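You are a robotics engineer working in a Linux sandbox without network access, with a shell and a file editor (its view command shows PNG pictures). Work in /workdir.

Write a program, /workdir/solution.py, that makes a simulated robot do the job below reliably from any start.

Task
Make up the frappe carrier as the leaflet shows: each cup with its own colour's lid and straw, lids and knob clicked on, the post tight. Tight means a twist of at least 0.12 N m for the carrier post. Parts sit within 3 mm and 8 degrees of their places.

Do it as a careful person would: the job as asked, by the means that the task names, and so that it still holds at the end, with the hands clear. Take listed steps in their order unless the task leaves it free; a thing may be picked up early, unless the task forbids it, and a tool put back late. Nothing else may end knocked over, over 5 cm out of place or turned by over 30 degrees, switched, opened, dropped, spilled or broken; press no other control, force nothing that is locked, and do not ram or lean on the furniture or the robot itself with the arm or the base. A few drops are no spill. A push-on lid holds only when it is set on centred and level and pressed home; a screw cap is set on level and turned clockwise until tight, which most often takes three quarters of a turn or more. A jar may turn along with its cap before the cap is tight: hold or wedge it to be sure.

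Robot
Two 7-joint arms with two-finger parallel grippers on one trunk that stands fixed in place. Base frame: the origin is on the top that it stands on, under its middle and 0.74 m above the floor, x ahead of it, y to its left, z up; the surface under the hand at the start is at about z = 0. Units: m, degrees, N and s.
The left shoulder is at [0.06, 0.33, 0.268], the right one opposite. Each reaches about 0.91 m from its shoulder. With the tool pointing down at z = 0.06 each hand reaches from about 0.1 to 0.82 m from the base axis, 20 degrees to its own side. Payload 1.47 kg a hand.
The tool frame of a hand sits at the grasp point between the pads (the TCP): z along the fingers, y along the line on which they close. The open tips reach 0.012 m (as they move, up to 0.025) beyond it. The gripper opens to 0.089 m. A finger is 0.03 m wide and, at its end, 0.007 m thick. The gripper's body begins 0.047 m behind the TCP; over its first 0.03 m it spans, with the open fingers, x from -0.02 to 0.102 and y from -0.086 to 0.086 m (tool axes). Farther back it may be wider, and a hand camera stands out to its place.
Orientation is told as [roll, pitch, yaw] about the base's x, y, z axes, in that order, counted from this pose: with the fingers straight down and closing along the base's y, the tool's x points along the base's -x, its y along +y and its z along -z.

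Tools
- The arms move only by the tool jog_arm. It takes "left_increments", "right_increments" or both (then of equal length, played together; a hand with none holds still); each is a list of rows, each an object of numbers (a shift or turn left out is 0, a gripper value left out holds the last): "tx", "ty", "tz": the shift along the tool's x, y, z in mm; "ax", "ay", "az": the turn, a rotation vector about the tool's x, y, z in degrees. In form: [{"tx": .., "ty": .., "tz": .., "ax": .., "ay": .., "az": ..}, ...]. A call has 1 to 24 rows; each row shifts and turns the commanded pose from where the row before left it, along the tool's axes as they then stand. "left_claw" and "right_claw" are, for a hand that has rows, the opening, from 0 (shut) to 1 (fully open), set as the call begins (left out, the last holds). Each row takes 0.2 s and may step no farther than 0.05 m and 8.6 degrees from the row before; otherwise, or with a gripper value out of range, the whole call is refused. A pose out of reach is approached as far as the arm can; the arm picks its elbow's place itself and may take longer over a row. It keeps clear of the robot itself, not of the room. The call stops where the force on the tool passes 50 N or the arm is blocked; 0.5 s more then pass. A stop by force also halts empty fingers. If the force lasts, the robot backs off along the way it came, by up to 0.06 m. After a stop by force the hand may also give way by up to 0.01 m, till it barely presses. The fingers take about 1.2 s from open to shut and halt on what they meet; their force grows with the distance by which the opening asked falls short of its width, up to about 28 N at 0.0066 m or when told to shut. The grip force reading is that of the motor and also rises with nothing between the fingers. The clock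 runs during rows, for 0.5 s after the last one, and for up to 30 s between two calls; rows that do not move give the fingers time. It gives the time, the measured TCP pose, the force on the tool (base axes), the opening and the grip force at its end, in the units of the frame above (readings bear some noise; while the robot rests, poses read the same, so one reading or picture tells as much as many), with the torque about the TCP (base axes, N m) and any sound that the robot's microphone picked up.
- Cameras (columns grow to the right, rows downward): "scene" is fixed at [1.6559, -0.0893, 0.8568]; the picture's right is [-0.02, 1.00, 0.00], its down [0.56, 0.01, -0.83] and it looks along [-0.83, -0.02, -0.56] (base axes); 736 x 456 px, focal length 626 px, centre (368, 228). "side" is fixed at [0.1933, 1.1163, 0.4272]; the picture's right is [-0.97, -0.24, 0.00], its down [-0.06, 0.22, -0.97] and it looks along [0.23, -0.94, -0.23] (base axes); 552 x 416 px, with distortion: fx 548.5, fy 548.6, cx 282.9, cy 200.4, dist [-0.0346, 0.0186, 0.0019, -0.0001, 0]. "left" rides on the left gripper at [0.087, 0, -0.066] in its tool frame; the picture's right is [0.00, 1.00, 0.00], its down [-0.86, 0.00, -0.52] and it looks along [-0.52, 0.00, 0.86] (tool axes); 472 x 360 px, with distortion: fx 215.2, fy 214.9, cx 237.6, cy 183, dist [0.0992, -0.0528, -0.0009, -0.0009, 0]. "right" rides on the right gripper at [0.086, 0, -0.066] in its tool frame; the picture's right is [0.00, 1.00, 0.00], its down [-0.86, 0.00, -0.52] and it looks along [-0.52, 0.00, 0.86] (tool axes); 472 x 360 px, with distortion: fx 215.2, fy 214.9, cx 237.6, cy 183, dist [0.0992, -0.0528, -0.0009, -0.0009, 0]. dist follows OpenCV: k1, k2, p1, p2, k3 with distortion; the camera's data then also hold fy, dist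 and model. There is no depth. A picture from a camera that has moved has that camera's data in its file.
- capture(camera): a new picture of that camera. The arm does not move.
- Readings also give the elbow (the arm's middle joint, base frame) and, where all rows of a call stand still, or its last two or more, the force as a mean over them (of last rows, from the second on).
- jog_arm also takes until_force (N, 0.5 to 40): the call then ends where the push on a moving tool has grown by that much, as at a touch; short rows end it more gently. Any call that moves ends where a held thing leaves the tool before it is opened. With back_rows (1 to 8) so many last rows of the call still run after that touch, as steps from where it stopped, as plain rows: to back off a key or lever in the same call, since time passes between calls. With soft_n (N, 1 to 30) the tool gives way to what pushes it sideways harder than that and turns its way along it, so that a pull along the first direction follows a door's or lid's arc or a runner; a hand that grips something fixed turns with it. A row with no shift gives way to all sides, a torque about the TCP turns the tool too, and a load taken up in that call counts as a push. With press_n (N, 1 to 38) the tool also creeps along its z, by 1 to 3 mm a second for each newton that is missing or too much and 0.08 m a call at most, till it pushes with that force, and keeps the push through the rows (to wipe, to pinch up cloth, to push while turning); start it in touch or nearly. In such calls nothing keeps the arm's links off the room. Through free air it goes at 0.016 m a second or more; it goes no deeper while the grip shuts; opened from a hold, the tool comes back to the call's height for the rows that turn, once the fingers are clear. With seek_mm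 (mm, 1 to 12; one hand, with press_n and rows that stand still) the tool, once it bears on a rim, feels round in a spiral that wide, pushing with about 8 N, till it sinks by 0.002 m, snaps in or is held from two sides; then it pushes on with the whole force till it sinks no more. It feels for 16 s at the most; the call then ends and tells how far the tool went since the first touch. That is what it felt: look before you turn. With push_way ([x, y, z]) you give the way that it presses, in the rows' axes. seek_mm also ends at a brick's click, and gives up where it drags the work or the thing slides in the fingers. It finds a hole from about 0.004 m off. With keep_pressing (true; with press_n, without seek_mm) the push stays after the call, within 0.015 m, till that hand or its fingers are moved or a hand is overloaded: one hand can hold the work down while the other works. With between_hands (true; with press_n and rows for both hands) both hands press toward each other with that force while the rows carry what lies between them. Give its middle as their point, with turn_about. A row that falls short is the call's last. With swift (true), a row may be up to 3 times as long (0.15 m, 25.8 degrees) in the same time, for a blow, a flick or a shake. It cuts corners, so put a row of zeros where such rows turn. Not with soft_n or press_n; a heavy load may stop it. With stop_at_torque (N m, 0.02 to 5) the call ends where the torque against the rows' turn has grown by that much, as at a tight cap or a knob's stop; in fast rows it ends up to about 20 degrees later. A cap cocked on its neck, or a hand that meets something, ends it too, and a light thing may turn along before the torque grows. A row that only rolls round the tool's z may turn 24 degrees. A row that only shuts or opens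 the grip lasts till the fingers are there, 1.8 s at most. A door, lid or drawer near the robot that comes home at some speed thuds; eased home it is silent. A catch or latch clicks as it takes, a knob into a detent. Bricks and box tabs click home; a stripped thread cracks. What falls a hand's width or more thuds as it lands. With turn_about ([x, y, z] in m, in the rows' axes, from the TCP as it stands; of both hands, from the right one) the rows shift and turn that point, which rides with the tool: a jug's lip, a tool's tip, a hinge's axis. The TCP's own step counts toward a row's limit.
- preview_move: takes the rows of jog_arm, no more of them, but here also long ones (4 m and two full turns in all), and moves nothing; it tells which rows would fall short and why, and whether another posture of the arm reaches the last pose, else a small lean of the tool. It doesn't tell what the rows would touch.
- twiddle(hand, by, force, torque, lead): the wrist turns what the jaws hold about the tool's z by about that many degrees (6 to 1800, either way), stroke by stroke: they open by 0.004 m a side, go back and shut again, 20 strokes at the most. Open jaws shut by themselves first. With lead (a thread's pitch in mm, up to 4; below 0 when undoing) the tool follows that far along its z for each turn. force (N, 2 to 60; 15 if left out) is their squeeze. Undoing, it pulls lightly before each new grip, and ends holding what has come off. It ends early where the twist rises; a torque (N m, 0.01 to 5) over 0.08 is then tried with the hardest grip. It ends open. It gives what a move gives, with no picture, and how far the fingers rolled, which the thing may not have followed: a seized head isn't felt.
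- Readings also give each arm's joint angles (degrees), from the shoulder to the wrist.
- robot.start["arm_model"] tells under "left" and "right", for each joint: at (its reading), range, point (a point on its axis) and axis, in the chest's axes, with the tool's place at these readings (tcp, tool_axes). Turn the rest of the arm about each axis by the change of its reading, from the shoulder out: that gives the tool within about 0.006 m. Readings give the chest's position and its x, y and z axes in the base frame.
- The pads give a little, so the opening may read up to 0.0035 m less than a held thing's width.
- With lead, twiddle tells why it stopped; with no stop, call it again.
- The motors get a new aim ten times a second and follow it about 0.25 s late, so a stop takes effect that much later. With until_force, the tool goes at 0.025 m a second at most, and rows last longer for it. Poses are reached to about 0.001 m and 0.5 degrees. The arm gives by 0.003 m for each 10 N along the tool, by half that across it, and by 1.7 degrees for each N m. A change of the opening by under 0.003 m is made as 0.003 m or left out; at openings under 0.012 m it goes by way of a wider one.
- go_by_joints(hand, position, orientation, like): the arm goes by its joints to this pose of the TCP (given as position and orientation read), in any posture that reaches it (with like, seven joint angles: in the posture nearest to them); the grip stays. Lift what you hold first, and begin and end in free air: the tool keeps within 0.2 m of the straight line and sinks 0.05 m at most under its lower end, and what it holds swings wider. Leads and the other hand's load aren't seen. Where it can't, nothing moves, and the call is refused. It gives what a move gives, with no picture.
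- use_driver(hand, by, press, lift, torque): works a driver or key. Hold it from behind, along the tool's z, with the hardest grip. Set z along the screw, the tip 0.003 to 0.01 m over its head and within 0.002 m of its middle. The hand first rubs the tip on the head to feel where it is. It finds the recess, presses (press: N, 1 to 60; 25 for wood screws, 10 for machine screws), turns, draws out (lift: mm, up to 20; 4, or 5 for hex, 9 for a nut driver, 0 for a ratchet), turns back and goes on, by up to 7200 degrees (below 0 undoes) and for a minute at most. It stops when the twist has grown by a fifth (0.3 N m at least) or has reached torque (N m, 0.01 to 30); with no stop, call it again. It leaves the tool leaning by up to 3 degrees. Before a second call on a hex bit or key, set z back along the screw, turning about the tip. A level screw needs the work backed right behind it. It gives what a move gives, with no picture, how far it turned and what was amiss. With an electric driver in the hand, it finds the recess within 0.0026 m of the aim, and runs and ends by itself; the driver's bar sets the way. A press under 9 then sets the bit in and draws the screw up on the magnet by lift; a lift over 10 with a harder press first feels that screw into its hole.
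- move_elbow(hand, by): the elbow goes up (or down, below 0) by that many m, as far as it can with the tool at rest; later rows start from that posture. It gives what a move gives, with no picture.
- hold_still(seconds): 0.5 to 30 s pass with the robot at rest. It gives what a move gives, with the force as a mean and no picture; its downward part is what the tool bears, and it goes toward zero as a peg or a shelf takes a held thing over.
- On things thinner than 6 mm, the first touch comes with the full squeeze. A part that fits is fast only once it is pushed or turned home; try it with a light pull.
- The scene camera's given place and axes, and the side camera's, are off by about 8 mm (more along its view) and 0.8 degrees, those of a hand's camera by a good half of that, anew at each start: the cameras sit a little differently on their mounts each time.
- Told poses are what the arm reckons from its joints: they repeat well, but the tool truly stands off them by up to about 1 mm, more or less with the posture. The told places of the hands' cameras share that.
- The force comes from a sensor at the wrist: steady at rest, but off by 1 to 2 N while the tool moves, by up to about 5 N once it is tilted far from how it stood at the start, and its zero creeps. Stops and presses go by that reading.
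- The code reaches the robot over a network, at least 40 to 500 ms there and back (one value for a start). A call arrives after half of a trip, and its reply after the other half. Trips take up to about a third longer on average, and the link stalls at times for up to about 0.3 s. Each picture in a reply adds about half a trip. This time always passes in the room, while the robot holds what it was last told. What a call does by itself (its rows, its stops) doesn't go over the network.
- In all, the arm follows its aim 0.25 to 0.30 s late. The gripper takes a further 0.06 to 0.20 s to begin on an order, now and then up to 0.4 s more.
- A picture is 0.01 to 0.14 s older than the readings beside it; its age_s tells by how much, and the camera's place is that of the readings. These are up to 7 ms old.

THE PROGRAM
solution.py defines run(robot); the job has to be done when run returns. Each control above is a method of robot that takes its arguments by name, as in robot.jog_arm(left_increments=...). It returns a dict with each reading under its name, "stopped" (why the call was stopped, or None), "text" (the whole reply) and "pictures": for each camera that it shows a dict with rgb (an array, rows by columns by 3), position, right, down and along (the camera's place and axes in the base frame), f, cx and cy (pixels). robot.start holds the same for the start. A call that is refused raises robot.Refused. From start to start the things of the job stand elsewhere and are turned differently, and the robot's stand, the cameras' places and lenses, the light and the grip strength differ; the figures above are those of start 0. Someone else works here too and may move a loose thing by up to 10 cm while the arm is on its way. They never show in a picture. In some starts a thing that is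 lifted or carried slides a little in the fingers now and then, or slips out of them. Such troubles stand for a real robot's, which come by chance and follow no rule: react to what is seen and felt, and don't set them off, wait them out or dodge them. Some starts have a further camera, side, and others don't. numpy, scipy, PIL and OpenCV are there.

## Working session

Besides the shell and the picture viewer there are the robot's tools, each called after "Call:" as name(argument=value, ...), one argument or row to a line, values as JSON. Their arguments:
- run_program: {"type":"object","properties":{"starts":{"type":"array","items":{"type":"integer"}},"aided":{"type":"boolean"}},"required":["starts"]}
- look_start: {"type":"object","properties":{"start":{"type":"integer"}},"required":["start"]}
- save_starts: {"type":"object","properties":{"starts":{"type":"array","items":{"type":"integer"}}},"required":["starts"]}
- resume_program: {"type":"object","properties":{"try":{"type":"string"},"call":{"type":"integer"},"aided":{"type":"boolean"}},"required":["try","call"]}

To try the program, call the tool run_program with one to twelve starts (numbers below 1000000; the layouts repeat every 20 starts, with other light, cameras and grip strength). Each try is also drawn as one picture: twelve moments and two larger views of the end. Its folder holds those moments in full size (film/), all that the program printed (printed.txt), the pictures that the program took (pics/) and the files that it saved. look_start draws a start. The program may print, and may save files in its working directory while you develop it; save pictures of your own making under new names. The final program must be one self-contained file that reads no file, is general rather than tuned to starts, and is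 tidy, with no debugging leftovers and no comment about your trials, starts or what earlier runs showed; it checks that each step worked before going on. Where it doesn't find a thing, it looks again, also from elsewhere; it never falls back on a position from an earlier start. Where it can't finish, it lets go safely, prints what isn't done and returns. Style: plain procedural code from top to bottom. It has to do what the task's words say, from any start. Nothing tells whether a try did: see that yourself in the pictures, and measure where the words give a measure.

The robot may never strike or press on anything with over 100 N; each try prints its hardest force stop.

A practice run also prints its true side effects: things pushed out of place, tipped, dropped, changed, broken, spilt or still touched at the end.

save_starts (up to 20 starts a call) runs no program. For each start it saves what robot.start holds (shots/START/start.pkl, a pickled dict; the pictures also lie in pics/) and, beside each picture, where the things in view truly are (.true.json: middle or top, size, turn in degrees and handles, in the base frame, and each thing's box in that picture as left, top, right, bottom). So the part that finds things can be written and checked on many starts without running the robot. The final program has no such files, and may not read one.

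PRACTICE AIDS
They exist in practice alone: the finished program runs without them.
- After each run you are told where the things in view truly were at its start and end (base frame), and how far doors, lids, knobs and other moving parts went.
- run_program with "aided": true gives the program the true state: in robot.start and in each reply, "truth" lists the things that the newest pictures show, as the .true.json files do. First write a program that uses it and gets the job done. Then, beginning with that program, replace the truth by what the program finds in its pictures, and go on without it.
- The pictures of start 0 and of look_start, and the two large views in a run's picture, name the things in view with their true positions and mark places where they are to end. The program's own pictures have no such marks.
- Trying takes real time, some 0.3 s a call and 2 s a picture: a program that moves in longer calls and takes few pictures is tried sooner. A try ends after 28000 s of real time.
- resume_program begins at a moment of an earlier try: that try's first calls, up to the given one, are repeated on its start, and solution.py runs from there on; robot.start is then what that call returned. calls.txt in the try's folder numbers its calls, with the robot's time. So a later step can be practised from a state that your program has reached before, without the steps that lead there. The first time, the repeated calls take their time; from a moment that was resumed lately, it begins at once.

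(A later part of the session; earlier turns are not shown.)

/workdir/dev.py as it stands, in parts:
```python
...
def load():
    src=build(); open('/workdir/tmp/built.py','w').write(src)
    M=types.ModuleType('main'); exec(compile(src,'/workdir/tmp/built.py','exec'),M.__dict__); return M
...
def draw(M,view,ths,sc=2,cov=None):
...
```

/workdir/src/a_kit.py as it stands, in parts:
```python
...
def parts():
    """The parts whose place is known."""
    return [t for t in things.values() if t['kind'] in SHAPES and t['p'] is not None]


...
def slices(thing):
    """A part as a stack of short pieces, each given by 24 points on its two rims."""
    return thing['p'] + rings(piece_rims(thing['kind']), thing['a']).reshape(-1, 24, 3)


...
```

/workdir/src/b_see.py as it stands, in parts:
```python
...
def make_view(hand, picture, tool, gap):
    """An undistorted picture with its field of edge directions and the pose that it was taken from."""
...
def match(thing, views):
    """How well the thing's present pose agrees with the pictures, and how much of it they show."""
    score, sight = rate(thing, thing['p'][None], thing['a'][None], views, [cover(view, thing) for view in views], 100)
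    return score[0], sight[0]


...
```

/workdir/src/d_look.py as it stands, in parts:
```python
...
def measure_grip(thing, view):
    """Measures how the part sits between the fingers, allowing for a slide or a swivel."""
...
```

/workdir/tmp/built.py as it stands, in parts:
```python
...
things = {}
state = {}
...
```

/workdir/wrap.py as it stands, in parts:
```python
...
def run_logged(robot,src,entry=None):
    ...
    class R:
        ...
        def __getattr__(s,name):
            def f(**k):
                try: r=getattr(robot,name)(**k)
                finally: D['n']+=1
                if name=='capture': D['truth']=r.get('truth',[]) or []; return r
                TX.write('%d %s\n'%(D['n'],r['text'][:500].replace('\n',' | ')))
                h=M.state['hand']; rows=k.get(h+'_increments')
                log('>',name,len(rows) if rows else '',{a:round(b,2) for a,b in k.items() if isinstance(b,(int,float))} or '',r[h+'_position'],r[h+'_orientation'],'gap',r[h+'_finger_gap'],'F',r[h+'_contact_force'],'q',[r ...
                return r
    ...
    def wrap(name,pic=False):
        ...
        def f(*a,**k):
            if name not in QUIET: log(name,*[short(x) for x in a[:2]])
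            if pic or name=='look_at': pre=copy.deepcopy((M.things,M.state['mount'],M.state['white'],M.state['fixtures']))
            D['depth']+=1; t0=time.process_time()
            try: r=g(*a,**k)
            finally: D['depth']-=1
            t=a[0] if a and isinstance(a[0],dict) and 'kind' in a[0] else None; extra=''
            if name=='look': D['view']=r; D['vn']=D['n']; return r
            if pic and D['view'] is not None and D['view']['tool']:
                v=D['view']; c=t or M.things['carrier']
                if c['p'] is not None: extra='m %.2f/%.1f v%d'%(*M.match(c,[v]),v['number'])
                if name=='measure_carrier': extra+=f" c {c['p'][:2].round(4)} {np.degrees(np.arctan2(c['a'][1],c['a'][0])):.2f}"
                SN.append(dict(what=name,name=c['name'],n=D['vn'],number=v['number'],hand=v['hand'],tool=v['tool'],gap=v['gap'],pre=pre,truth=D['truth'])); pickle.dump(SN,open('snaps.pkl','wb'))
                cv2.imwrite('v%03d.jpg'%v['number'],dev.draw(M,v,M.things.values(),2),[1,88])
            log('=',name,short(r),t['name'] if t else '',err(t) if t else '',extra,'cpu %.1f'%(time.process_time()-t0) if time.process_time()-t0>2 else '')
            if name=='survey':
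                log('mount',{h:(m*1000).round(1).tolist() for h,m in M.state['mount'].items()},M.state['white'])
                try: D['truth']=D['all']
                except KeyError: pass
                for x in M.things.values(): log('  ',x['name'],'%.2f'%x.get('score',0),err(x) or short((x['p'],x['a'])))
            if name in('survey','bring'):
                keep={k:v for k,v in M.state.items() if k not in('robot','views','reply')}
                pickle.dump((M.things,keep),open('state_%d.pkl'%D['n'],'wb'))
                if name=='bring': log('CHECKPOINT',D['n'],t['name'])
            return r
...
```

Call:
run_program(
  starts=[0,3,9,11,14,16],
  aided=true,
)

```text
start 0: the program ran to its end; ended at 88 s after 31 calls; force stops 0; side effects: none; picture: runs/008_start0/film.png
truly, at the start (base frame, m): red frappe cup middle [0.616, -0.285, 0.058], turned -110.0 degrees; red drinking straw middle [0.271, 0.09, 0.085], turned 135.0 degrees; blue frappe cup middle [0.52, -0.3, 0.058], turned 133.0 degrees; blue drinking straw middle [0.22, 0.141, 0.085], turned 135.0 degrees; yellow frappe cup middle [0.454, -0.252, 0.058], turned -169.0 degrees; yellow drinking straw middle [0.296, 0.064, 0.085], turned 135.0 degrees; green frappe cup middle [0.628, -0.404, 0.058], turned -20.0 degrees; green drinking straw middle [0.245, 0.115, 0.085], turned 135.0 degrees; milk portion pot middle [0.357, -0.148, 0.022], turned -130.0 degrees; milk portion pot middle [0.536, 0.037, 0.022], turned 30.0 degrees; milk portion pot middle [0.284, 0.192, 0.022], turned 168.0 degrees; milk portion pot middle [0.214, 0.067, 0.022], turned 115.0 degrees; coffee tin middle [0.392, 0.143, 0.042], turned -57.0 degrees; sugar tin middle [0.368, 0.032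, 0.042], turned -162.0 degrees; carrier post middle [0.301, -0.039, 0.089], turned 135.0 degrees; carrying knob middle [0.267, 0.012, 0.025], turned -108.0 degrees
truly, at the end (base frame, m): red frappe cup middle [0.616, -0.285, 0.058], turned -110.0 degrees; red drinking straw middle [0.271, 0.09, 0.085], turned 135.0 degrees; blue frappe cup middle [0.52, -0.3, 0.058], turned 133.0 degrees; blue drinking straw middle [0.22, 0.141, 0.085], turned 135.0 degrees; yellow frappe cup middle [0.454, -0.252, 0.058], turned -169.0 degrees; yellow drinking straw middle [0.296, 0.064, 0.085], turned 135.0 degrees; green frappe cup middle [0.628, -0.404, 0.058], turned -20.0 degrees; green drinking straw middle [0.245, 0.115, 0.085], turned 135.0 degrees; milk portion pot middle [0.357, -0.148, 0.022], turned -130.0 degrees; milk portion pot middle [0.536, 0.037, 0.022], turned 30.0 degrees; milk portion pot middle [0.284, 0.192, 0.022], turned 168.0 degrees; milk portion pot middle [0.214, 0.067, 0.022], turned 115.0 degrees; coffee tin middle [0.392, 0.143, 0.042], turned -57.0 degrees; sugar tin middle [0.368, 0.032, 0.042], turned -162.0 degrees; carrier post middle [0.301, -0.039, 0.089], turned 135.0 degrees; carrying knob middle [0.267, 0.012, 0.025], turned -108.0 degrees
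.py", line 907, in survey
    look_round()
    ~~~~~~~~~~^^
  File "built.py", line 932, in look_round
    views.append(look_at(end, 0.34, views, lowest=0.23))
                 ~~~~~~~^^^^^^^^^^^^^^^^^^^^^^^^^^^^^^^
  File "/workdir/wrap.py", line 44, in f
    try: r=g(*a,**k)
           ~^^^^^^^^
  File "built.py", line 840, in look_at
    travel(places[np.argmin(costs)], turns[np.argmin(costs)], FULL_GAP)
    ~~~~~~^^^^^^^^^^^^^^^^^^^^^^^^^^^^^^^^^^^^^^^^^^^^^^^^^^^^^^^^^^^^^
  File "built.py", line 774, in travel
    raise RuntimeError('the arm fell short')
RuntimeError: the arm fell short

start 3: the program ran to its end; ended at 303 s after 136 calls; force stops 3, the hardest at 76 N; side effects: frappe lid red is still touched; picture: runs/008_start3/film.png
truly, at the start (base frame, m): red frappe cup middle [0.61, -0.281, 0.058], turned 135.0 degrees; red drinking straw middle [0.235, 0.054, 0.085], turned 135.0 degrees; blue frappe cup middle [0.496, -0.352, 0.058], turned 136.0 degrees; blue drinking straw middle [0.185, 0.105, 0.085], turned 135.0 degrees; yellow frappe cup middle [0.653, -0.356, 0.058], turned 36.0 degrees; yellow drinking straw middle [0.261, 0.029, 0.085], turned 135.0 degrees; green frappe cup middle [0.59, -0.428, 0.058], turned -140.0 degrees; green drinking straw middle [0.21, 0.08, 0.085], turned 135.0 degrees; milk portion pot middle [0.322, -0.18, 0.022], turned -127.0 degrees; milk portion pot middle [0.45, 0.057, 0.022], turned 8.0 degrees; milk portion pot middle [0.165, 0.038, 0.022], turned -24.0 degrees; milk portion pot middle [0.338, 0.236, 0.022], turned -102.0 degrees; coffee tin middle [0.33, 0.114, 0.042], turned -53.0 degrees; sugar tin middle [0.344, 0.002, 0.042], turned 48.0 degrees; carrier post middle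 [0.265, -0.074, 0.089], turned 135.0 degrees; carrying knob middle [0.311, -0.047, 0.025], turned -151.0 degrees
truly, at the end (base frame, m): red frappe cup middle [0.556, -0.192, 0.081], turned 92.0 degrees; red drinking straw middle [0.236, 0.055, 0.085], turned 135.0 degrees; blue frappe cup middle [0.497, -0.352, 0.058], turned 136.0 degrees; blue drinking straw middle [0.185, 0.105, 0.085], turned 135.0 degrees; yellow frappe cup middle [0.653, -0.355, 0.058], turned 36.0 degrees; yellow drinking straw middle [0.261, 0.029, 0.085], turned 135.0 degrees; green frappe cup middle [0.59, -0.428, 0.058], turned -140.0 degrees; green drinking straw middle [0.21, 0.08, 0.085], turned 135.0 degrees; milk portion pot middle [0.322, -0.18, 0.022], turned -127.0 degrees; milk portion pot middle [0.451, 0.057, 0.022], turned 8.0 degrees; milk portion pot middle [0.165, 0.038, 0.022], turned -24.0 degrees; milk portion pot middle [0.338, 0.236, 0.022], turned -102.0 degrees; coffee tin middle [0.33, 0.114, 0.042], turned -53.0 degrees; sugar tin middle [0.344, 0.002, 0.042], turned 48.0 degrees; carrier post middle [0.265, -0.074, 0.089], turned 135.0 degrees; carrying knob middle [0.311, -0.047, 0.025], turned -151.0 degrees
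The red lid did not go in; trying again.
The red lid did not go in; trying again.
The red lid did not go in; trying again.
red lid: the arm was stopped: stopped in row 7 (right hand): the force on the tool passed its limit at 76 N (the readings are from after the stop); the commanded pose is now the measured one
The red lid did not go in; trying again.
The red lid did not go in; trying again.
The red lid did not go in; trying again.
red lid: the arm was stopped: stopped in row 8 (right hand): the force on the tool passed its limit at 56 N (the readings are from after the stop); the commanded pose is now the measured one
red lid: the arm was stopped: stopped in row 9 (right hand): the force on the tool passed its limit at 55 N (the readings are from after the stop); the commanded pose is now the measured one
Not done: the post and all after it.

start 9: the program ran to its end; ended at 87 s after 29 calls; force stops 0; side effects: none; picture: runs/008_start9/film.png
truly, at the start (base frame, m): red frappe cup middle [0.603, -0.061, 0.058], turned -179.0 degrees; red drinking straw middle [0.2, 0.09, 0.085], turned 135.0 degrees; blue frappe cup middle [0.471, -0.331, 0.058], turned 30.0 degrees; blue drinking straw middle [0.149, 0.141, 0.085], turned 135.0 degrees; yellow frappe cup middle [0.381, -0.25, 0.058], turned 131.0 degrees; yellow drinking straw middle [0.226, 0.064, 0.085], turned 135.0 degrees; green frappe cup middle [0.574, -0.376, 0.058], turned 135.0 degrees; green drinking straw middle [0.175, 0.115, 0.085], turned 135.0 degrees; milk portion pot middle [0.183, 0.185, 0.022], turned -114.0 degrees; milk portion pot middle [0.071, 0.116, 0.022], turned -98.0 degrees; milk portion pot middle [0.513, 0.057, 0.022], turned -154.0 degrees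; milk portion pot middle [0.111, 0.042, 0.022], turned -81.0 degrees; coffee tin middle [0.272, 0.124, 0.042], turned 135.0 degrees; sugar tin middle [0.354, 0.067, 0.042], turned 63.0 degrees; carrier post middle [0.23, -0.039, 0.089], turned 135.0 degrees; carrying knob middle [0.253, 0.023, 0.025], turned 74.0 degrees
truly, at the end (base frame, m): red frappe cup middle [0.603, -0.061, 0.058], turned -179.0 degrees; red drinking straw middle [0.2, 0.09, 0.085], turned 135.0 degrees; blue frappe cup middle [0.471, -0.331, 0.058], turned 30.0 degrees; blue drinking straw middle [0.149, 0.141, 0.085], turned 135.0 degrees; yellow frappe cup middle [0.381, -0.25, 0.058], turned 131.0 degrees; yellow drinking straw middle [0.226, 0.064, 0.085], turned 135.0 degrees; green frappe cup middle [0.574, -0.376, 0.058], turned 135.0 degrees; green drinking straw middle [0.175, 0.115, 0.085], turned 135.0 degrees; milk portion pot middle [0.183, 0.185, 0.022], turned -114.0 degrees; milk portion pot middle [0.071, 0.116, 0.022], turned -98.0 degrees; milk portion pot middle [0.513, 0.057, 0.022], turned -154.0 degrees; milk portion pot middle [0.111, 0.042, 0.022], turned -81.0 degrees; coffee tin middle [0.272, 0.124, 0.042], turned 135.0 degrees; sugar tin middle [0.354, 0.067, 0.042], turned 63.0 degrees; carrier post middle [0.23, -0.039, 0.089], turned 135.0 degrees; carrying knob middle [0.253, 0.023, 0.025], turned 74.0 degrees
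.py", line 907, in survey
    look_round()
    ~~~~~~~~~~^^
  File "built.py", line 932, in look_round
    views.append(look_at(end, 0.34, views, lowest=0.23))
                 ~~~~~~~^^^^^^^^^^^^^^^^^^^^^^^^^^^^^^^
  File "/workdir/wrap.py", line 44, in f
    try: r=g(*a,**k)
           ~^^^^^^^^
  File "built.py", line 840, in look_at
    travel(places[np.argmin(costs)], turns[np.argmin(costs)], FULL_GAP)
    ~~~~~~^^^^^^^^^^^^^^^^^^^^^^^^^^^^^^^^^^^^^^^^^^^^^^^^^^^^^^^^^^^^^
  File "built.py", line 774, in travel
    raise RuntimeError('the arm fell short')
RuntimeError: the arm fell short

start 11: the program ran to its end; ended at 157 s after 52 calls; force stops 0; side effects: frappe post is still touched; picture: runs/008_start11/film.png
truly, at the start (base frame, m): red frappe cup middle [0.61, -0.281, 0.058], turned 135.0 degrees; red drinking straw middle [0.235, 0.054, 0.085], turned 135.0 degrees; blue frappe cup middle [0.444, -0.301, 0.058], turned 84.0 degrees; blue drinking straw middle [0.185, 0.105, 0.085], turned 135.0 degrees; yellow frappe cup middle [0.665, -0.353, 0.058], turned -113.0 degrees; yellow drinking straw middle [0.261, 0.029, 0.085], turned 135.0 degrees; green frappe cup middle [0.598, -0.416, 0.058], turned 102.0 degrees; green drinking straw middle [0.21, 0.08, 0.085], turned 135.0 degrees; milk portion pot middle [0.302, -0.162, 0.022], turned -155.0 degrees; milk portion pot middle [0.233, 0.115, 0.022], turned 163.0 degrees; milk portion pot middle [0.114, 0.111, 0.022], turned -123.0 degrees; milk portion pot middle [0.41, 0.085, 0.022], turned 0.0 degrees; coffee tin middle [0.339, 0.057, 0.042], turned 164.0 degrees; sugar tin middle [0.219, -0.043, 0.042], turned 88.0 degrees; carrier post middle [0.265, -0.074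, 0.089], turned 135.0 degrees; carrying knob middle [0.305, -0.007, 0.025], turned 75.0 degrees
truly, at the end (base frame, m): red frappe cup middle [0.61, -0.281, 0.058], turned 135.0 degrees; red drinking straw middle [0.235, 0.054, 0.085], turned 135.0 degrees; blue frappe cup middle [0.444, -0.301, 0.058], turned 84.0 degrees; blue drinking straw middle [0.185, 0.105, 0.085], turned 135.0 degrees; yellow frappe cup middle [0.665, -0.353, 0.058], turned -113.0 degrees; yellow drinking straw middle [0.261, 0.029, 0.085], turned 135.0 degrees; green frappe cup middle [0.598, -0.416, 0.058], turned 102.0 degrees; green drinking straw middle [0.21, 0.08, 0.085], turned 135.0 degrees; milk portion pot middle [0.302, -0.162, 0.022], turned -155.0 degrees; milk portion pot middle [0.233, 0.115, 0.022], turned 163.0 degrees; milk portion pot middle [0.114, 0.111, 0.022], turned -123.0 degrees; milk portion pot middle [0.41, 0.085, 0.022], turned 0.0 degrees; coffee tin middle [0.339, 0.057, 0.042], turned 164.0 degrees; sugar tin middle [0.219, -0.043, 0.042], turned 88.0 degrees; carrier post middle [0.469, -0.137, 0.122], turned 124.0 degrees; carrying knob middle [0.305, -0.007, 0.025], turned 75.0 degrees
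post: the arm was stopped: stopped in row 4 (right hand): the force on the tool changed by as much as was asked; the commanded pose now lies on the row's line, as far along as the tool got
post: the arm was stopped: stopped in row 4 (right hand): the force on the tool changed by as much as was asked; the commanded pose now lies on the row's line, as far along as the tool got
post: the arm was stopped: stopped in row 4 (right hand): the force on the tool changed by as much as was asked; the commanded pose now lies on the row's line, as far along as the tool got
Not done: the post and all after it.

start 14: the program ran to its end; ended at 449 s after 188 calls; force stops 0; side effects: none; picture: runs/008_start14/film.png
truly, at the start (base frame, m): red frappe cup middle [0.622, -0.356, 0.058], turned -37.0 degrees; red drinking straw middle [0.271, 0.09, 0.085], turned 135.0 degrees; blue frappe cup middle [0.54, -0.328, 0.058], turned 35.0 degrees; blue drinking straw middle [0.22, 0.141, 0.085], turned 135.0 degrees; yellow frappe cup middle [0.668, -0.281, 0.058], turned -64.0 degrees; yellow drinking straw middle [0.296, 0.064, 0.085], turned 135.0 degrees; green frappe cup middle [0.461, -0.262, 0.058], turned -113.0 degrees; green drinking straw middle [0.245, 0.115, 0.085], turned 135.0 degrees; milk portion pot middle [0.328, 0.226, 0.022], turned -144.0 degrees; milk portion pot middle [0.318, -0.107, 0.022], turned 70.0 degrees; milk portion pot middle [0.498, 0.146, 0.022], turned -50.0 degrees; milk portion pot middle [0.18, 0.11, 0.022], turned -151.0 degrees; coffee tin middle [0.343, 0.039, 0.042], turned 133.0 degrees; sugar tin middle [0.396, 0.064, 0.042], turned 135.0 degrees; carrier post middle [0.301, -0.039, 0.089], turned 135.0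 degrees; carrying knob middle [0.257, -0.011, 0.025], turned -141.0 degrees
truly, at the end (base frame, m): red frappe cup middle [0.622, -0.356, 0.058], turned -37.0 degrees; red drinking straw middle [0.271, 0.09, 0.085], turned 135.0 degrees; blue frappe cup middle [0.385, 0.055, 0.035], turned 30.0 degrees; blue drinking straw middle [0.22, 0.141, 0.085], turned 135.0 degrees; yellow frappe cup middle [0.668, -0.28, 0.058], turned -64.0 degrees; yellow drinking straw middle [0.297, 0.065, 0.085], turned 137.0 degrees; green frappe cup middle [0.461, -0.261, 0.058], turned -113.0 degrees; green drinking straw middle [0.246, 0.116, 0.085], turned 135.0 degrees; milk portion pot middle [0.328, 0.227, 0.022], turned -144.0 degrees; milk portion pot middle [0.318, -0.107, 0.022], turned 70.0 degrees; milk portion pot middle [0.499, 0.147, 0.022], turned -50.0 degrees; milk portion pot middle [0.18, 0.11, 0.022], turned -151.0 degrees; coffee tin middle [0.343, 0.039, 0.042], turned 133.0 degrees; sugar tin middle [0.429, 0.131, 0.027], turned 79.0 degrees; carrier post middle [0.301, -0.039, 0.089], turned 135.0 degrees; carrying knob middle [0.258, -0.011, 0.025], turned -141.0 degrees
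The blue lid did not go in; trying again.
The blue lid did not go in; trying again.
The blue lid did not go in; trying again.
blue lid: the arm fell short
The blue lid did not go in; trying again.
The blue lid did not go in; trying again.
The blue lid did not go in; trying again.
blue lid: the arm fell short
The blue lid did not go in; trying again.
The blue lid did not go in; trying again.
The blue lid did not go in; trying again.
blue lid: the blue lid slipped out of the fingers
Not done: the post and all after it.

start 16: the program ran to its end; ended at 81 s after 31 calls; force stops 0; side effects: none; picture: runs/008_start16/film.png
truly, at the start (base frame, m): red frappe cup middle [0.72, -0.158, 0.058], turned -117.0 degrees; red drinking straw middle [0.271, 0.09, 0.085], turned 135.0 degrees; blue frappe cup middle [0.549, -0.349, 0.058], turned -24.0 degrees; blue drinking straw middle [0.22, 0.141, 0.085], turned 135.0 degrees; yellow frappe cup middle [0.486, -0.274, 0.058], turned -180.0 degrees; yellow drinking straw middle [0.296, 0.064, 0.085], turned 135.0 degrees; green frappe cup middle [0.724, -0.311, 0.058], turned 44.0 degrees; green drinking straw middle [0.245, 0.115, 0.085], turned 135.0 degrees; milk portion pot middle [0.315, 0.235, 0.022], turned 20.0 degrees; milk portion pot middle [0.235, 0.068, 0.022], turned -80.0 degrees; milk portion pot middle [0.287, 0.161, 0.022], turned -142.0 degrees; milk portion pot middle [0.165, 0.136, 0.022], turned -45.0 degrees; coffee tin middle [0.343, 0.124, 0.042], turned 135.0 degrees; sugar tin middle [0.396, 0.064, 0.042], turned 135.0 degrees; carrier post middle [0.301, -0.039, 0.089], turned 135.0 degrees; carrying knob middle [0.33, 0.018, 0.025], turned 165.0 degrees
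truly, at the end (base frame, m): red frappe cup middle [0.72, -0.158, 0.058], turned -117.0 degrees; red drinking straw middle [0.271, 0.09, 0.085], turned 135.0 degrees; blue frappe cup middle [0.549, -0.349, 0.058], turned -24.0 degrees; blue drinking straw middle [0.22, 0.141, 0.085], turned 135.0 degrees; yellow frappe cup middle [0.486, -0.274, 0.058], turned -180.0 degrees; yellow drinking straw middle [0.296, 0.064, 0.085], turned 135.0 degrees; green frappe cup middle [0.724, -0.311, 0.058], turned 44.0 degrees; green drinking straw middle [0.245, 0.115, 0.085], turned 135.0 degrees; milk portion pot middle [0.315, 0.235, 0.022], turned 20.0 degrees; milk portion pot middle [0.235, 0.068, 0.022], turned -80.0 degrees; milk portion pot middle [0.287, 0.161, 0.022], turned -142.0 degrees; milk portion pot middle [0.165, 0.136, 0.022], turned -45.0 degrees; coffee tin middle [0.343, 0.124, 0.042], turned 135.0 degrees; sugar tin middle [0.396, 0.064, 0.042], turned 135.0 degrees; carrier post middle [0.301, -0.039, 0.089], turned 135.0 degrees; carrying knob middle [0.33, 0.018, 0.025], turned 165.0 degrees
.py", line 907, in survey
    look_round()
    ~~~~~~~~~~^^
  File "built.py", line 932, in look_round
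    views.append(look_at(end, 0.34, views, lowest=0.23))
                 ~~~~~~~^^^^^^^^^^^^^^^^^^^^^^^^^^^^^^^
  File "/workdir/wrap.py", line 44, in f
    try: r=g(*a,**k)
           ~^^^^^^^^
  File "built.py", line 840, in look_at
    travel(places[np.argmin(costs)], turns[np.argmin(costs)], FULL_GAP)
    ~~~~~~^^^^^^^^^^^^^^^^^^^^^^^^^^^^^^^^^^^^^^^^^^^^^^^^^^^^^^^^^^^^^
  File "built.py", line 774, in travel
    raise RuntimeError('the arm fell short')
RuntimeError: the arm fell short
```

```bash
cd /workdir; for s in 0 9 16; do tail -1 runs/008_start$s/texts.txt | cut -c1-420; grep '>' runs/008_start$s/log.txt | tail -2 | cut -c1-170; done; head -3 runs/008_start0/texts.txt | cut -c1-200; for s in 0 3 9 11 14 16; do tail -1 runs/008_start$s/log.txt; done
cat > L <<'E'
#!/bin/bash
# L run from to : compact log
awk -v a=${2:-0} -v b=${3:-99999} '$1+0>=a && $1+0<=b' /workdir/runs/$1/log.txt | grep -v "= adopt\|= find" | sed -e 's/(right hand)//; s/; the commanded.*//; s/the force on the tool //; s/changed by as much as was asked/touch/; s/stopped in //; s/right_claw/claw/; s/jog_arm/j/; s/until_force/uf/; s/true tilt/tt/; s/, /,/g; s/  */ /g; s/ q \[[^]]*\]//' | cut -c1-${W:-190}
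E
chmod +x L; ./L 008_start11 32 60 | sed -n '/bring/,$p'
```

```text
31 clock: 88.3 | left_position: [0.2099, 0.5798, 0.4199] | left_orientation: [0.0, 0.2, -122.8] | left_contact_force: [0.2, -0.5, -0.1] | left_ft_torque: [0.08, 0.03, 0.0] | left_finger_gap: 0.0887 | left_gripper_force: 0.1 | left_joint angles: [-59.2, -32.7, 0.0, 114.9, 0.1, 97.6, -2.0] | left_elbow: [0.0008, 0.2318, 0.5431] | right_position: [0.2549, 0.1701, 0.2303] | right_orientation: [-0.2, 0.0, -48.0] | right_c
  29   83.0   > jog_arm 13 {'right_claw': 1.0} [0.2546, 0.1702, 0.2304] [-0.2, 0.0, -47.9] gap 0.0887 F [-0.1, 0.0, 0.2] q [31, 17, 43, 100, -12, 68, -55]  
  31   86.1   > jog_arm 15 {'right_claw': 1.0} [0.2549, 0.1701, 0.2303] [-0.2, 0.0, -48.0] gap 0.0887 F [0.0, 0.0, 0.2] q [31, 17, 43, 100, -12, 68, -55]  
29 clock: 86.8 | left_position: [0.2102, 0.5799, 0.4202] | left_orientation: [0.0, 0.0, -122.8] | left_contact_force: [0.3, 0.2, -0.4] | left_ft_torque: [-0.03, 0.04, -0.01] | left_finger_gap: 0.0888 | left_gripper_force: 0.1 | left_joint angles: [-58.3, -32.5, -0.4, 114.6, -0.2, 97.9, -1.5] | left_elbow: [-0.0003, 0.234, 0.5429] | right_position: [0.2166, 0.1349, 0.2303] | right_orientation: [0.1, -0.1, -70.6] | rig
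  28   80.2   > jog_arm 14 {'right_claw': 1.0} [0.2455, 0.127, 0.2298] [0.0, -0.1, -96.0] gap 0.0888 F [0.2, 0.3, -0.4] q [42, 5, 27, 111, -3, 64, -14]  
  29   85.0   > jog_arm 13 {'right_claw': 1.0} [0.2166, 0.1349, 0.2303] [0.1, -0.1, -70.6] gap 0.0888 F [0.1, 0.0, -0.3] q [42, 4, 30, 112, -3, 64, -36]  
31 clock: 80.7 | left_position: [0.21, 0.58, 0.4205] | left_orientation: [0.0, -0.3, -122.8] | left_contact_force: [-0.2, 0.3, -0.2] | left_ft_torque: [-0.03, -0.02, 0.01] | left_finger_gap: 0.0888 | left_gripper_force: 0.1 | left_joint angles: [-58.4, -32.2, -0.4, 114.4, -0.2, 98.1, -1.6] | left_elbow: [0.001, 0.2349, 0.5441] | right_position: [0.2573, 0.1711, 0.2301] | right_orientation: [0.1, -0.2, -45.7] | right_
  29   75.5   > jog_arm 14 {'right_claw': 1.0} [0.2575, 0.1723, 0.2301] [0.1, -0.2, -46.2] gap 0.0888 F [-0.1, -0.1, -0.2] q [32, 17, 42, 100, -13, 68, -56]  
  31   79.0   > jog_arm 15 {'right_claw': 1.0} [0.2573, 0.1711, 0.2301] [0.1, -0.2, -45.7] gap 0.0888 F [0.1, -0.2, 0.0] q [31, 17, 42, 100, -12, 68, -57]  
1 clock: 1.7 | left_position: [0.3827, 0.0803, 0.4003] | left_orientation: [-0.1, 0.0, -0.1] | left_contact_force: [-0.3, -0.4, 0.0] | left_ft_torque: [0.06, -0.04, 0.0] | left_finger_gap: 0.0887 | le
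2 clock: 3.4 | left_position: [0.3828, 0.0802, 0.3998] | left_orientation: [0.0, 0.1, -0.1] | left_contact_force: [0.0, -0.1, 0.0] | left_ft_torque: [0.01, 0.01, 0.0] | left_finger_gap: 0.0887 | left_
3 clock: 4.5 | left_position: [0.3827, 0.0802, 0.3998] | left_orientation: [0.0, 0.1, -0.1] | left_contact_force: [0.0, 0.0, 0.0] | left_ft_torque: [0.0, 0.0, -0.01] | left_finger_gap: 0.0887 | left_g
  31   88.3 END cpu 12 real 174
 136  302.7 END cpu 75 real 885
  29   86.8 END cpu 11 real 184
  52  156.7 END cpu 61 real 347
 188  449.4 END cpu 83 real 1374
  31   80.7 END cpu 11 real 173
 32 86.3 bring post
 32 86.3 take post
 32 86.3 = plan ([0.2644,-0.074,0.145],..,0.0200,None) post p [ 0.2644 -0.074 0.008 ] tilt 0.0 ERR [-0.6 0. 0. ] tt 0 
 33 86.3 > j 14 {'claw': 0.38} [0.1466,-0.1372,0.2095] [6.7,-0.9,-53.1] gap 0.0337 F [0.3,-0.2,0.1] 
 34 120.2 > j 14 {'claw': 0.38} [0.2649,-0.0738,0.2048] [-0.1,-0.2,-123.7] gap 0.0337 F [0.0,-0.3,0.0] 
 35 123.9 = locate True post p [ 0.2647 -0.0742 0.008 ] tilt 0.0 ERR [-0.3 -0.2 -0. ] tt 0 m 0.64/1.0 v12 
 36 123.9 > j 1 [0.2646,-0.0749,0.2002] [-0.1,-0.2,-123.8] gap 0.0337 F [0.1,-0.2,0.3] 
 37 126.7 > j 9 {'uf': 5} [0.2648,-0.0737,0.1568] [0.3,0.0,-123.8] gap 0.0337 F [0.1,0.0,0.1] 
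 38 129.3 > j 4 {'uf': 5} [0.2654,-0.074,0.1451] [-0.4,0.2,-123.8] gap 0.0337 F [0.0,0.1,0.1] 
 39 130.9 > j 1 {'claw': 0.0} [0.2655,-0.074,0.1453] [-0.4,0.2,-123.8] gap 0.0196 F [0.0,0.2,0.2] 
 40 132.5 = measure_grip 0.5701 post p [ 0.2646 -0.074 0.0077] tilt 0.7 held [ -1. 0.2 137.6] 0.5 ERR [-0.8 -1. -0.3] tt 0 m 0.57/1.0 v13 
 41 132.5 > j 6 [0.2651,-0.0747,0.1851] [-0.4,0.2,-123.8] gap 0.0196 F [-0.3,0.0,-0.7] 
 41 136.0 = take None post p [ 0.2642 -0.0747 0.0475] tilt 0.7 held [ -1. 0.2 137.6] 0.5 ERR [-1.2 -1.7 39.5] tt 0 cpu 4.7
 41 136.0 put_in post
 41 136.0 line_up post
 42 136.0 > j 11 [0.4709,-0.1362,0.2166] [0.0,-0.2,-135.3] gap 0.0196 F [-0.1,-0.2,-0.6] 
 43 139.3 > j 6 {'uf': 5} [0.4703,-0.1351,0.1903] [0.0,-0.7,-134.8] gap 0.0196 F [-0.4,0.4,-0.3] 
 44 141.8 = measure_grip 0.5600 post p [ 0.4655 -0.1418 0.0804] tilt 5.9 held [ -6.8 1.3 110. ] -5.2 ERR [ 0.6 1.9 26.9] tt 1 m 0.56/0.7 v14 
 44 141.8 = measure_carrier True m 0.89/1.0 v14 c [ 0.4693 -0.1374] 135.04 
 45 141.8 > j 3 [0.4679,-0.1404,0.187] [-0.7,5.0,-135.3] gap 0.0196 F [0.1,0.0,-0.7] 
 46 145.2 > j 5 {'uf': 5} [0.4673,-0.1392,0.1785] [-0.7,5.0,-135.2] gap 0.0196 F [0.2,-0.3,0.4] STOP row 4 : touch
 46 146.8 PRINT post: the arm was stopped: row 4 : touch
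 46 146.8 recover
 47 146.8 > j 5 [0.4672,-0.1406,0.219] [-0.9,5.2,-134.9] gap 0.0196 F [0.3,0.4,-0.7] 
 47 148.6 = recover None 
 47 148.6 put_in post
 47 148.6 line_up post
 48 148.6 > j 3 [0.4675,-0.1387,0.1868] [-0.6,5.4,-135.0] gap 0.0196 F [-0.3,0.4,-1.1] 
 49 150.2 > j 5 {'uf': 5} [0.4675,-0.1393,0.1785] [-0.7,5.2,-135.1] gap 0.0196 F [0.1,0.0,0.5] STOP row 4 : touch
 49 151.8 PRINT post: the arm was stopped: row 4 : touch
 49 151.8 recover
 50 151.8 > j 5 [0.4669,-0.1395,0.2189] [-0.7,5.2,-135.0] gap 0.0196 F [0.1,0.0,-1.0] 
 50 153.6 = recover None 
 50 153.6 put_in post
 50 153.6 line_up post
 51 153.6 > j 3 [0.4675,-0.1389,0.1879] [-0.7,5.2,-135.0] gap 0.0196 F [0.0,-0.5,-0.5] 
 52 155.1 > j 6 {'uf': 5} [0.4677,-0.14,0.1784] [-0.7,5.3,-135.0] gap 0.0196 F [0.1,0.4,0.6] STOP row 4 : touch
 52 156.7 PRINT post: the arm was stopped: row 4 : touch
 52 156.7 = bring False post p [ 0.47 -0.1376 0.0682] tilt 0.1 held [ -6.8 1.3 110. ] -5.2 ERR [-0.1 -0.6 15.2] tt 1 cpu 7.1
 52 156.7 CHECKPOINT 52 post
 52 156.7 PRINT Not done: the post and all after it.
 52 156.7 END cpu 61 real 347
```

```bash
cd /workdir && ./L 008_start3 30 85 | sed -n '/bring/,$p'
```

```text
 32 77.8 bring red cup
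 32 77.8 take red cup
 32 77.8 = plan ([0.6101,-0.2808,0.1087],..,0.0550,None) red cup p [ 0.6101 -0.2808 0.0069] tilt 0.0 ERR [ 0.1 0.2 -1.1] tt 0 
 33 77.8 > j 20 {'claw': 0.78} [0.401,-0.1538,0.168] [5.7,3.2,-90.0] gap 0.0688 F [-0.2,0.6,0.0] 
 34 112.5 > j 19 {'claw': 0.78} [0.6092,-0.2826,0.1678] [-0.2,-0.1,168.2] gap 0.0688 F [0.1,0.1,0.0] 
 35 116.9 = locate True red cup p [ 0.6097 -0.281 0.007 ] tilt 0.0 ERR [-0.3 0. -1. ] tt 0 m 0.85/1.0 v12 
 36 116.9 > j 1 [0.6094,-0.2814,0.1635] [0.3,-0.1,168.2] gap 0.0688 F [0.1,-0.1,0.1] 
 37 119.2 > j 9 {'uf': 5} [0.6099,-0.28,0.1211] [-0.1,-0.1,168.2] gap 0.0688 F [0.0,-0.1,0.1] 
 38 121.6 > j 5 {'uf': 5} [0.61,-0.2812,0.1087] [-0.2,-0.1,168.7] gap 0.0688 F [-0.1,0.1,0.0] 
 39 123.2 > j 1 {'claw': 0.0} [0.61,-0.2813,0.109] [-0.2,-0.1,168.7] gap 0.0544 F [-0.2,0.2,0.3] 
 40 125.2 = measure_grip 0.7913 red cup p [ 0.6102 -0.2812 0.0073] tilt 0.2 held [ 0.3 0.2 101.7] -0.0 ERR [ 0.3 -0.4 -0.7] tt 0 m 0.79/1.0 v13 
 40 125.2 = take None red cup p [ 0.6102 -0.2812 0.0073] tilt 0.2 held [ 0.3 0.2 101.7] -0.0 ERR [ 0.3 -0.4 -0.7] tt 0 cpu 4.4
 40 125.2 put_in red cup
 40 125.2 line_up red cup
 41 125.2 > j 2 [0.6096,-0.2808,0.1436] [-0.2,-0.1,168.7] gap 0.0544 F [0.0,0.3,-0.7] 
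 42 127.7 > j 9 [0.4718,-0.2001,0.1679] [0.0,0.3,165.1] gap 0.0544 F [0.1,0.1,-0.4] 
 43 130.2 > j 5 {'uf': 5} [0.4713,-0.2008,0.1435] [0.1,0.2,164.7] gap 0.0544 F [-0.2,0.1,-0.5] 
 44 131.8 = measure_grip 0.7880 red cup p [ 0.4729 -0.201 0.0423] tilt 1.3 held [ 1.3 -0.4 101.2] 1.1 ERR [ 0.9 0.4 -0.7] tt 0 m 0.79/1.0 v14 
 44 131.8 = measure_carrier True m 0.87/0.6 v14 c [ 0.4706 -0.1375] 135.04 
 44 131.8 = line_up True red cup p [ 0.4729 -0.201 0.0423] tilt 1.3 held [ 1.3 -0.4 101.2] 1.1 ERR [ 0.9 0.4 -0.7] tt 0 
 44 131.8 lower red cup
 45 131.8 > j 1 [0.4735,-0.2018,0.1381] [0.1,-0.9,164.7] gap 0.0544 F [0.0,0.0,-0.4] 
 46 134.1 > j 4 {'uf': 4} [0.4719,-0.2015,0.131] [-0.3,-1.5,164.8] gap 0.0544 F [0.2,0.1,-0.4] 
 47 135.5 > j 15 {'uf': 3} [0.4728,-0.2015,0.1174] [0.1,-1.3,164.8] gap 0.0544 F [0.2,0.1,0.4] STOP row 14 : touch
 47 138.8 = lower 0.0002 red cup p [ 0.4718 -0.201 0.0162] tilt 0.3 held [ 1.3 -0.4 101.2] 1.1 ERR [ 1.1 0. -26.8] tt 0 
 48 138.8 > j 1 {'claw': 0.78} [0.473,-0.2017,0.1173] [0.1,-1.0,164.7] gap 0.0692 F [0.0,0.0,0.1] 
 49 140.1 > j 6 [0.4728,-0.2016,0.1779] [0.1,-1.0,164.7] gap 0.0692 F [0.0,0.2,-0.2] 
 50 141.8 = measure_carrier True m 0.89/0.8 v15 c [ 0.4704 -0.1376] 135.05 
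 50 141.8 = sits True red cup p [ 0.4723 -0.2017 0.0156] tilt 0.6 ERR [-0.2 0.4 -0.5] tt 0 m 0.78/0.9 v15 
 50 141.8 = put_in True red cup p [ 0.4723 -0.2017 0.0156] tilt 0.6 ERR [-0.2 0.4 -0.5] tt 0 cpu 3.3
 50 141.8 = bring True red cup p [ 0.4723 -0.2017 0.0156] tilt 0.6 ERR [-0.2 0.4 -0.5] tt 0 cpu 7.7
 50 141.8 CHECKPOINT 50 red cup
 50 141.8 bring red lid
 50 141.8 take red lid
 50 141.8 = plan ([0.6565,-0.1265,0.0433],..,0.0250,None) red lid p [ 0.6565 -0.1265 0.0075] tilt 0.0 
 51 141.8 > j 11 {'claw': 0.44} [0.6558,-0.1261,0.1028] [0.1,0.1,-164.4] gap 0.0392 F [0.1,0.4,0.1] 
 52 146.7 = locate True red lid p [ 0.6566 -0.1272 0.0075] tilt 0.0 m 0.77/1.0 v16 
 53 146.7 > j 1 [0.6566,-0.1274,0.0986] [0.1,0.1,-164.4] gap 0.0392 F [0.0,0.2,-0.1] 
 54 148.8 > j 9 {'uf': 5} [0.6571,-0.1274,0.0555] [-0.2,-0.2,-163.9] gap 0.0392 F [0.3,0.2,0.1] 
 55 151.2 > j 5 {'uf': 5} [0.656,-0.1267,0.0433] [-0.1,-0.2,-164.4] gap 0.0392 F [0.1,0.2,0.1] 
 56 152.8 > j 1 {'claw': 0.0} [0.6563,-0.1271,0.0437] [0.0,0.0,-164.5] gap 0.0252 F [0.0,0.0,0.6] 
 57 154.0 = measure_grip 0.6795 red lid p [ 0.6566 -0.1266 0.0079] tilt 0.4 held [ 0.5 -0.4 35.8] -0.3 m 0.68/0.9 v17 
 57 154.0 = take None red lid p [ 0.6566 -0.1266 0.0079] tilt 0.4 held [ 0.5 -0.4 35.8] -0.3 cpu 2.8
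 57 154.0 put_in red lid
 57 154.0 line_up red lid
 58 154.0 > j 2 [0.656,-0.1263,0.0784] [0.0,0.0,-164.4] gap 0.0252 F [0.1,0.2,0.0] 
 59 156.7 > j 14 [0.4707,-0.2026,0.2104] [0.1,0.3,-165.1] gap 0.0252 F [0.1,0.4,-0.1] 
 60 160.1 > j 5 {'uf': 5} [0.4711,-0.2024,0.1866] [0.1,0.3,-165.1] gap 0.0252 F [-0.1,0.3,-0.1] 
 61 161.7 = measure_grip 0.6660 red lid p [ 0.4716 -0.202 0.151 ] tilt 0.1 held [ 0.4 -0.3 35.6] -0.4 m 0.67/0.9 v18 
 61 161.7 = measure_carrier True m 0.90/0.8 v18 c [ 0.4705 -0.1375] 135.09 
 61 161.7 = line_up True red lid p [ 0.4716 -0.202 0.151 ] tilt 0.1 held [ 0.4 -0.3 35.6] -0.4 cpu 2.2
 61 161.7 lower red lid
 62 161.7 > j 4 [0.4704,-0.2013,0.1598] [0.3,0.6,-165.1] gap 0.0252 F [0.2,0.4,-0.3] 
 63 165.0 > j 3 {'uf': 4} [0.4718,-0.2026,0.1546] [0.1,0.1,-165.0] gap 0.0252 F [-0.1,0.2,-0.1] 
 64 166.2 > j 12 {'uf': 3} [0.4704,-0.2017,0.1461] [0.3,0.5,-165.0] gap 0.0252 F [0.0,0.1,0.6] STOP row 11 : touch
 64 168.9 = lower 0.0010 red lid p [ 0.4711 -0.2014 0.1105] tilt 0.2 held [ 0.4 -0.3 35.6] -0.4 
 64 168.9 press red lid
 65 168.9 > j 15 {'uf': 8} [0.4712,-0.2013,0.1458] [0.3,0.5,-165.0] gap 0.0252 F [-0.1,0.3,1.1] STOP row 7 : touch
 66 171.0 > j 15 {'uf': 14} [0.4711,-0.2014,0.1458] [0.2,0.9,-164.9] gap 0.0252 F [0.3,0.6,1.4] STOP row 10 : touch
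 67 173.6 > j 15 {'uf': 20} [0.4729,-0.2008,0.1448] [0.3,0.8,-164.9] gap 0.0252 F [0.0,-0.1,0.3] snap STOP row 15 : touch
 68 177.1 > j 15 {'uf': 28} [0.4754,-0.2005,0.145] [0.2,0.7,-164.9] gap 0.0252 F [-7.8,-3.0,24.9] 
 69 180.7 > j 3 [0.4749,-0.2006,0.145] [0.3,0.9,-165.0] gap 0.0252 F [-3.0,-1.6,11.5] 
 69 181.9 = press False red lid p [ 0.4758 -0.2002 0.1094] tilt 0.5 held [ 0.4 -0.3 35.6] -0.4 
 69 181.9 PRINT The red lid did not go in; trying again.
 70 181.9 > j 2 [0.4732,-0.2007,0.1548] [0.3,0.9,-164.9] gap 0.0252 F [0.1,0.2,-0.6] 
 70 182.9 line_up red lid
 71 182.9 > j 2 [0.4722,-0.2007,0.2114] [0.3,0.8,-164.9] gap 0.0252 F [0.1,0.3,-0.6] 
 72 184.1 > j 3 [0.472,-0.2019,0.2112] [0.0,0.4,-164.9] gap 0.0252 F [0.2,0.2,-0.7] 
 73 185.3 > j 6 {'uf': 5} [0.4712,-0.202,0.1857] [0.0,0.4,-164.9] gap 0.0252 F [0.0,0.3,-0.6] 
 74 187.1 = measure_grip 0.5982 red lid p [ 0.4715 -0.2018 0.1507] tilt 0.6 held [ 0.1 -0.1 35. ] -1.0 m 0.60/0.9 v19 
 74 187.1 = measure_carrier True m 0.90/0.8 v19 c [ 0.4707 -0.1374] 135.09 
 74 187.1 = line_up True red lid p [ 0.4715 -0.2018 0.1507] tilt 0.6 held [ 0.1 -0.1 35. ] -1.0 
 74 187.1 lower red lid
 75 187.1 > j 4 [0.4692,-0.2008,0.1597] [0.5,1.2,-164.9] gap 0.0252 F [0.1,0.2,-0.7] 
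 76 190.2 > j 4 {'uf': 4} [0.4705,-0.2003,0.1546] [0.4,1.0,-164.9] gap 0.0252 F [0.9,-0.2,0.9] 
 77 191.7 > j 12 {'uf': 3} [0.4698,-0.2004,0.1448] [0.3,1.0,-165.0] gap 0.0252 F [0.7,-0.2,0.7] STOP row 11 : touch
 77 194.5 = lower 0.0003 red lid p [ 0.4705 -0.2003 0.1098] tilt 0.1 held [ 0.1 -0.1 35. ] -1.0 
 77 194.5 press red lid
 78 194.5 > j 15 {'uf': 8} [0.4701,-0.2002,0.1448] [0.4,1.1,-165.0] gap 0.0252 F [1.1,-0.3,0.6] STOP row 7 : touch
 79 196.5 > j 15 {'uf': 14} [0.4704,-0.2002,0.1446] [0.4,1.1,-164.9] gap 0.0252 F [0.7,-0.8,1.4] STOP row 11 : touch
 80 199.2 > j 15 {'uf': 20} [0.4705,-0.2003,0.1445] [0.2,1.0,-164.9] gap 0.0252 F [0.5,-0.1,1.5] STOP row 14 : touch
 81 202.5 > j 15 {'uf': 28} [0.4724,-0.1995,0.1444] [0.1,0.9,-164.9] gap 0.0252 F [-5.7,-2.5,23.8] 
 82 206.2 > j 3 [0.4717,-0.2002,0.1446] [0.1,1.3,-165.0] gap 0.0252 F [-0.3,-1.0,10.0] 
 82 207.4 = press False red lid p [ 0.4725 -0.1999 0.1096] tilt 0.3 held [ 0.1 -0.1 35. ] -1.0 
 82 207.4 PRINT The red lid did not go in; trying again.
 83 207.4 > j 3 [0.4692,-0.2003,0.1539] [0.0,0.8,-165.0] gap 0.0252 F [0.1,0.1,-0.8] 
 83 208.6 line_up red lid
 84 208.6 > j 2 [0.4687,-0.2002,0.21] [0.0,0.7,-165.0] gap 0.0252 F [0.0,0.3,-0.8] 
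 85 209.7 > j 3 [0.4698,-0.2003,0.211] [0.2,1.2,-165.0] gap 0.0252 F [-0.1,0.2,-0.6] 
```

```bash
cd /workdir && cat >> dev.py <<'E'
def pic_of(run,n,hand='right'):
    from PIL import Image
    import os
    f=sorted(glob.glob(f'/workdir/runs/{run}/pics/*_{hand}.png'))
    f=[x for x in f if int(os.path.basename(x)[:3 if len(os.path.basename(x).split('_')[0])==3 else 4])==n][0]
    d=json.load(open(f[:-3]+'json')); d['rgb']=np.array(Image.open(f).convert('RGB')); return d
def snaps(run): return pickle.load(open(f'/workdir/runs/{run}/snaps.pkl','rb'))
def restore(M,run,s):
    import copy
    th,mount,white,fx=copy.deepcopy(s['pre']); M.things.clear(); M.things.update(th); M.state.update(mount=mount,white=white,fixtures=fx,hand=s['hand'])
    v=M.make_view(s['hand'],pic_of(run,s['n'],s['hand']),s['tool'],s['gap']); v['number']=s['number']
    for t in M.parts():
        if t.get('held'): v['load']=M.slices(t)
    return v
E
ls runs/008_start11/pics | tail -8; cat > tmp/g1.py <<'E'
from dev import *
M=load(); run='008_start11'; o=[]
for s in snaps(run):
    print(s['what'],s['name'],s['n'],s['number'])
    if s['what']=='measure_grip':
        v=restore(M,run,s); t=M.things[s['name']]
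        print(M.match(t,[v])); o.append(draw(M,v,[t],3,t)[250:,400:1000])
        print(M.measure_grip(t,v),t['held']); o.append(draw(M,v,[t],3,t)[250:,400:1000])
cv2.imwrite('tmp/a.png',np.hstack(o[-3:]))
E
export OMP_NUM_THREADS=1 OPENBLAS_NUM_THREADS=1; PYTHONPATH=. python3 tmp/g1.py
```

```text
042_right.json
042_right.png
047_right.json
047_right.png
053_right.json
053_right.png
058_right.json
058_right.pngTraceback (most recent call last):
  File "/workdir/tmp/g1.py", line 1, in <module>
    from dev import *
  File "/workdir/dev.py", line 3, in <module>
    import numpy as np, cv2
ModuleNotFoundError: No module named 'cv2'
```

```bash
cd /workdir && echo $PYTHONPATH; ls runs/008_start11/pics | grep png | tr '\n' ' '; grep -c . runs/008_start11/calls.txt; grep capture runs/008_start11/calls.txt | cut -d' ' -f1 | tr '\n' ' '; cat runs/008_start11/pics/058_right.json
```

```text
000_left.png 000_right.png 000_scene.png 000_side.png 007_scene.png 010_right.png 014_right.png 018_right.png 023_right.png 025_right.png 029_right.png 032_right.png 036_right.png 040_right.png 042_right.png 047_right.png 053_right.png 058_right.png 52
6 8 11 14 17 19 22 24 27 30 32 35 40 44 {"position": [0.5316, -0.0737, 0.2555], "right": [0.7092, -0.705, -0.0006], "down": [-0.5987, -0.6027, 0.5277], "along": [-0.3724, -0.3739, -0.8495], "f": 215.2, "cx": 237.6, "cy": 183.0, "fy": 214.9, "dist": [0.0992, -0.0528, -0.0009, -0.0009, 0], "model": "radial", "age_s": 0.039}
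```

```bash
cd /workdir && python3 - <<'E'
s=open('dev.py').read()
a=s.index("    f=sorted(glob.glob(f'/workdir/runs/{run}/pics/*_{hand}"); b=s.index("    d=json.load")
s=s[:a]+"    f=sorted([x for x in glob.glob(f'/workdir/runs/{run}/pics/*.png') if not os.path.basename(x).startswith('000')],key=lambda x:int(os.path.basename(x).split('_')[0]))[n-1]\n"+s[b:]
s=s.replace("pic_of(run,s['n'],s['hand'])","pic_of(run,s.get('k',s['number']),s['hand'])")
open('dev.py','w').write(s)
s=open('wrap.py').read()
s=s.replace("D['vn']=D['n'];","D['vn']=D['n']; D['k']=D.get('k',0)+1;").replace("n=D['vn'],","n=D['vn'],k=D['k'],")
s=s.replace("r['text'][:500].replace('\\n',' | ')","' | '.join(l for l in r['text'].split('\\n') if not l.startswith(('left_','right_','chest','clock')))")
open('wrap.py','w').write(s)
E
export OMP_NUM_THREADS=1 OPENBLAS_NUM_THREADS=1; python3 tmp/g1.py
```

```text
locate post 35 12
measure_grip post 40 13
(np.float64(0.5577677693531095), np.float64(1.0000001192092896))
0.5700980699958369 (array([-0.001 ,  0.0002,  0.1376]), array([-0.0082, -0.0037, -1.    ]))
measure_grip post 44 14
(np.float64(0.30612843629168796), np.float64(1.0000001192092896))
0.46910947729285757 (array([-0.0115,  0.0017,  0.1265]), array([ 0.109 , -0.0136, -0.9939]))
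measure_carrier carrier 44 14
```

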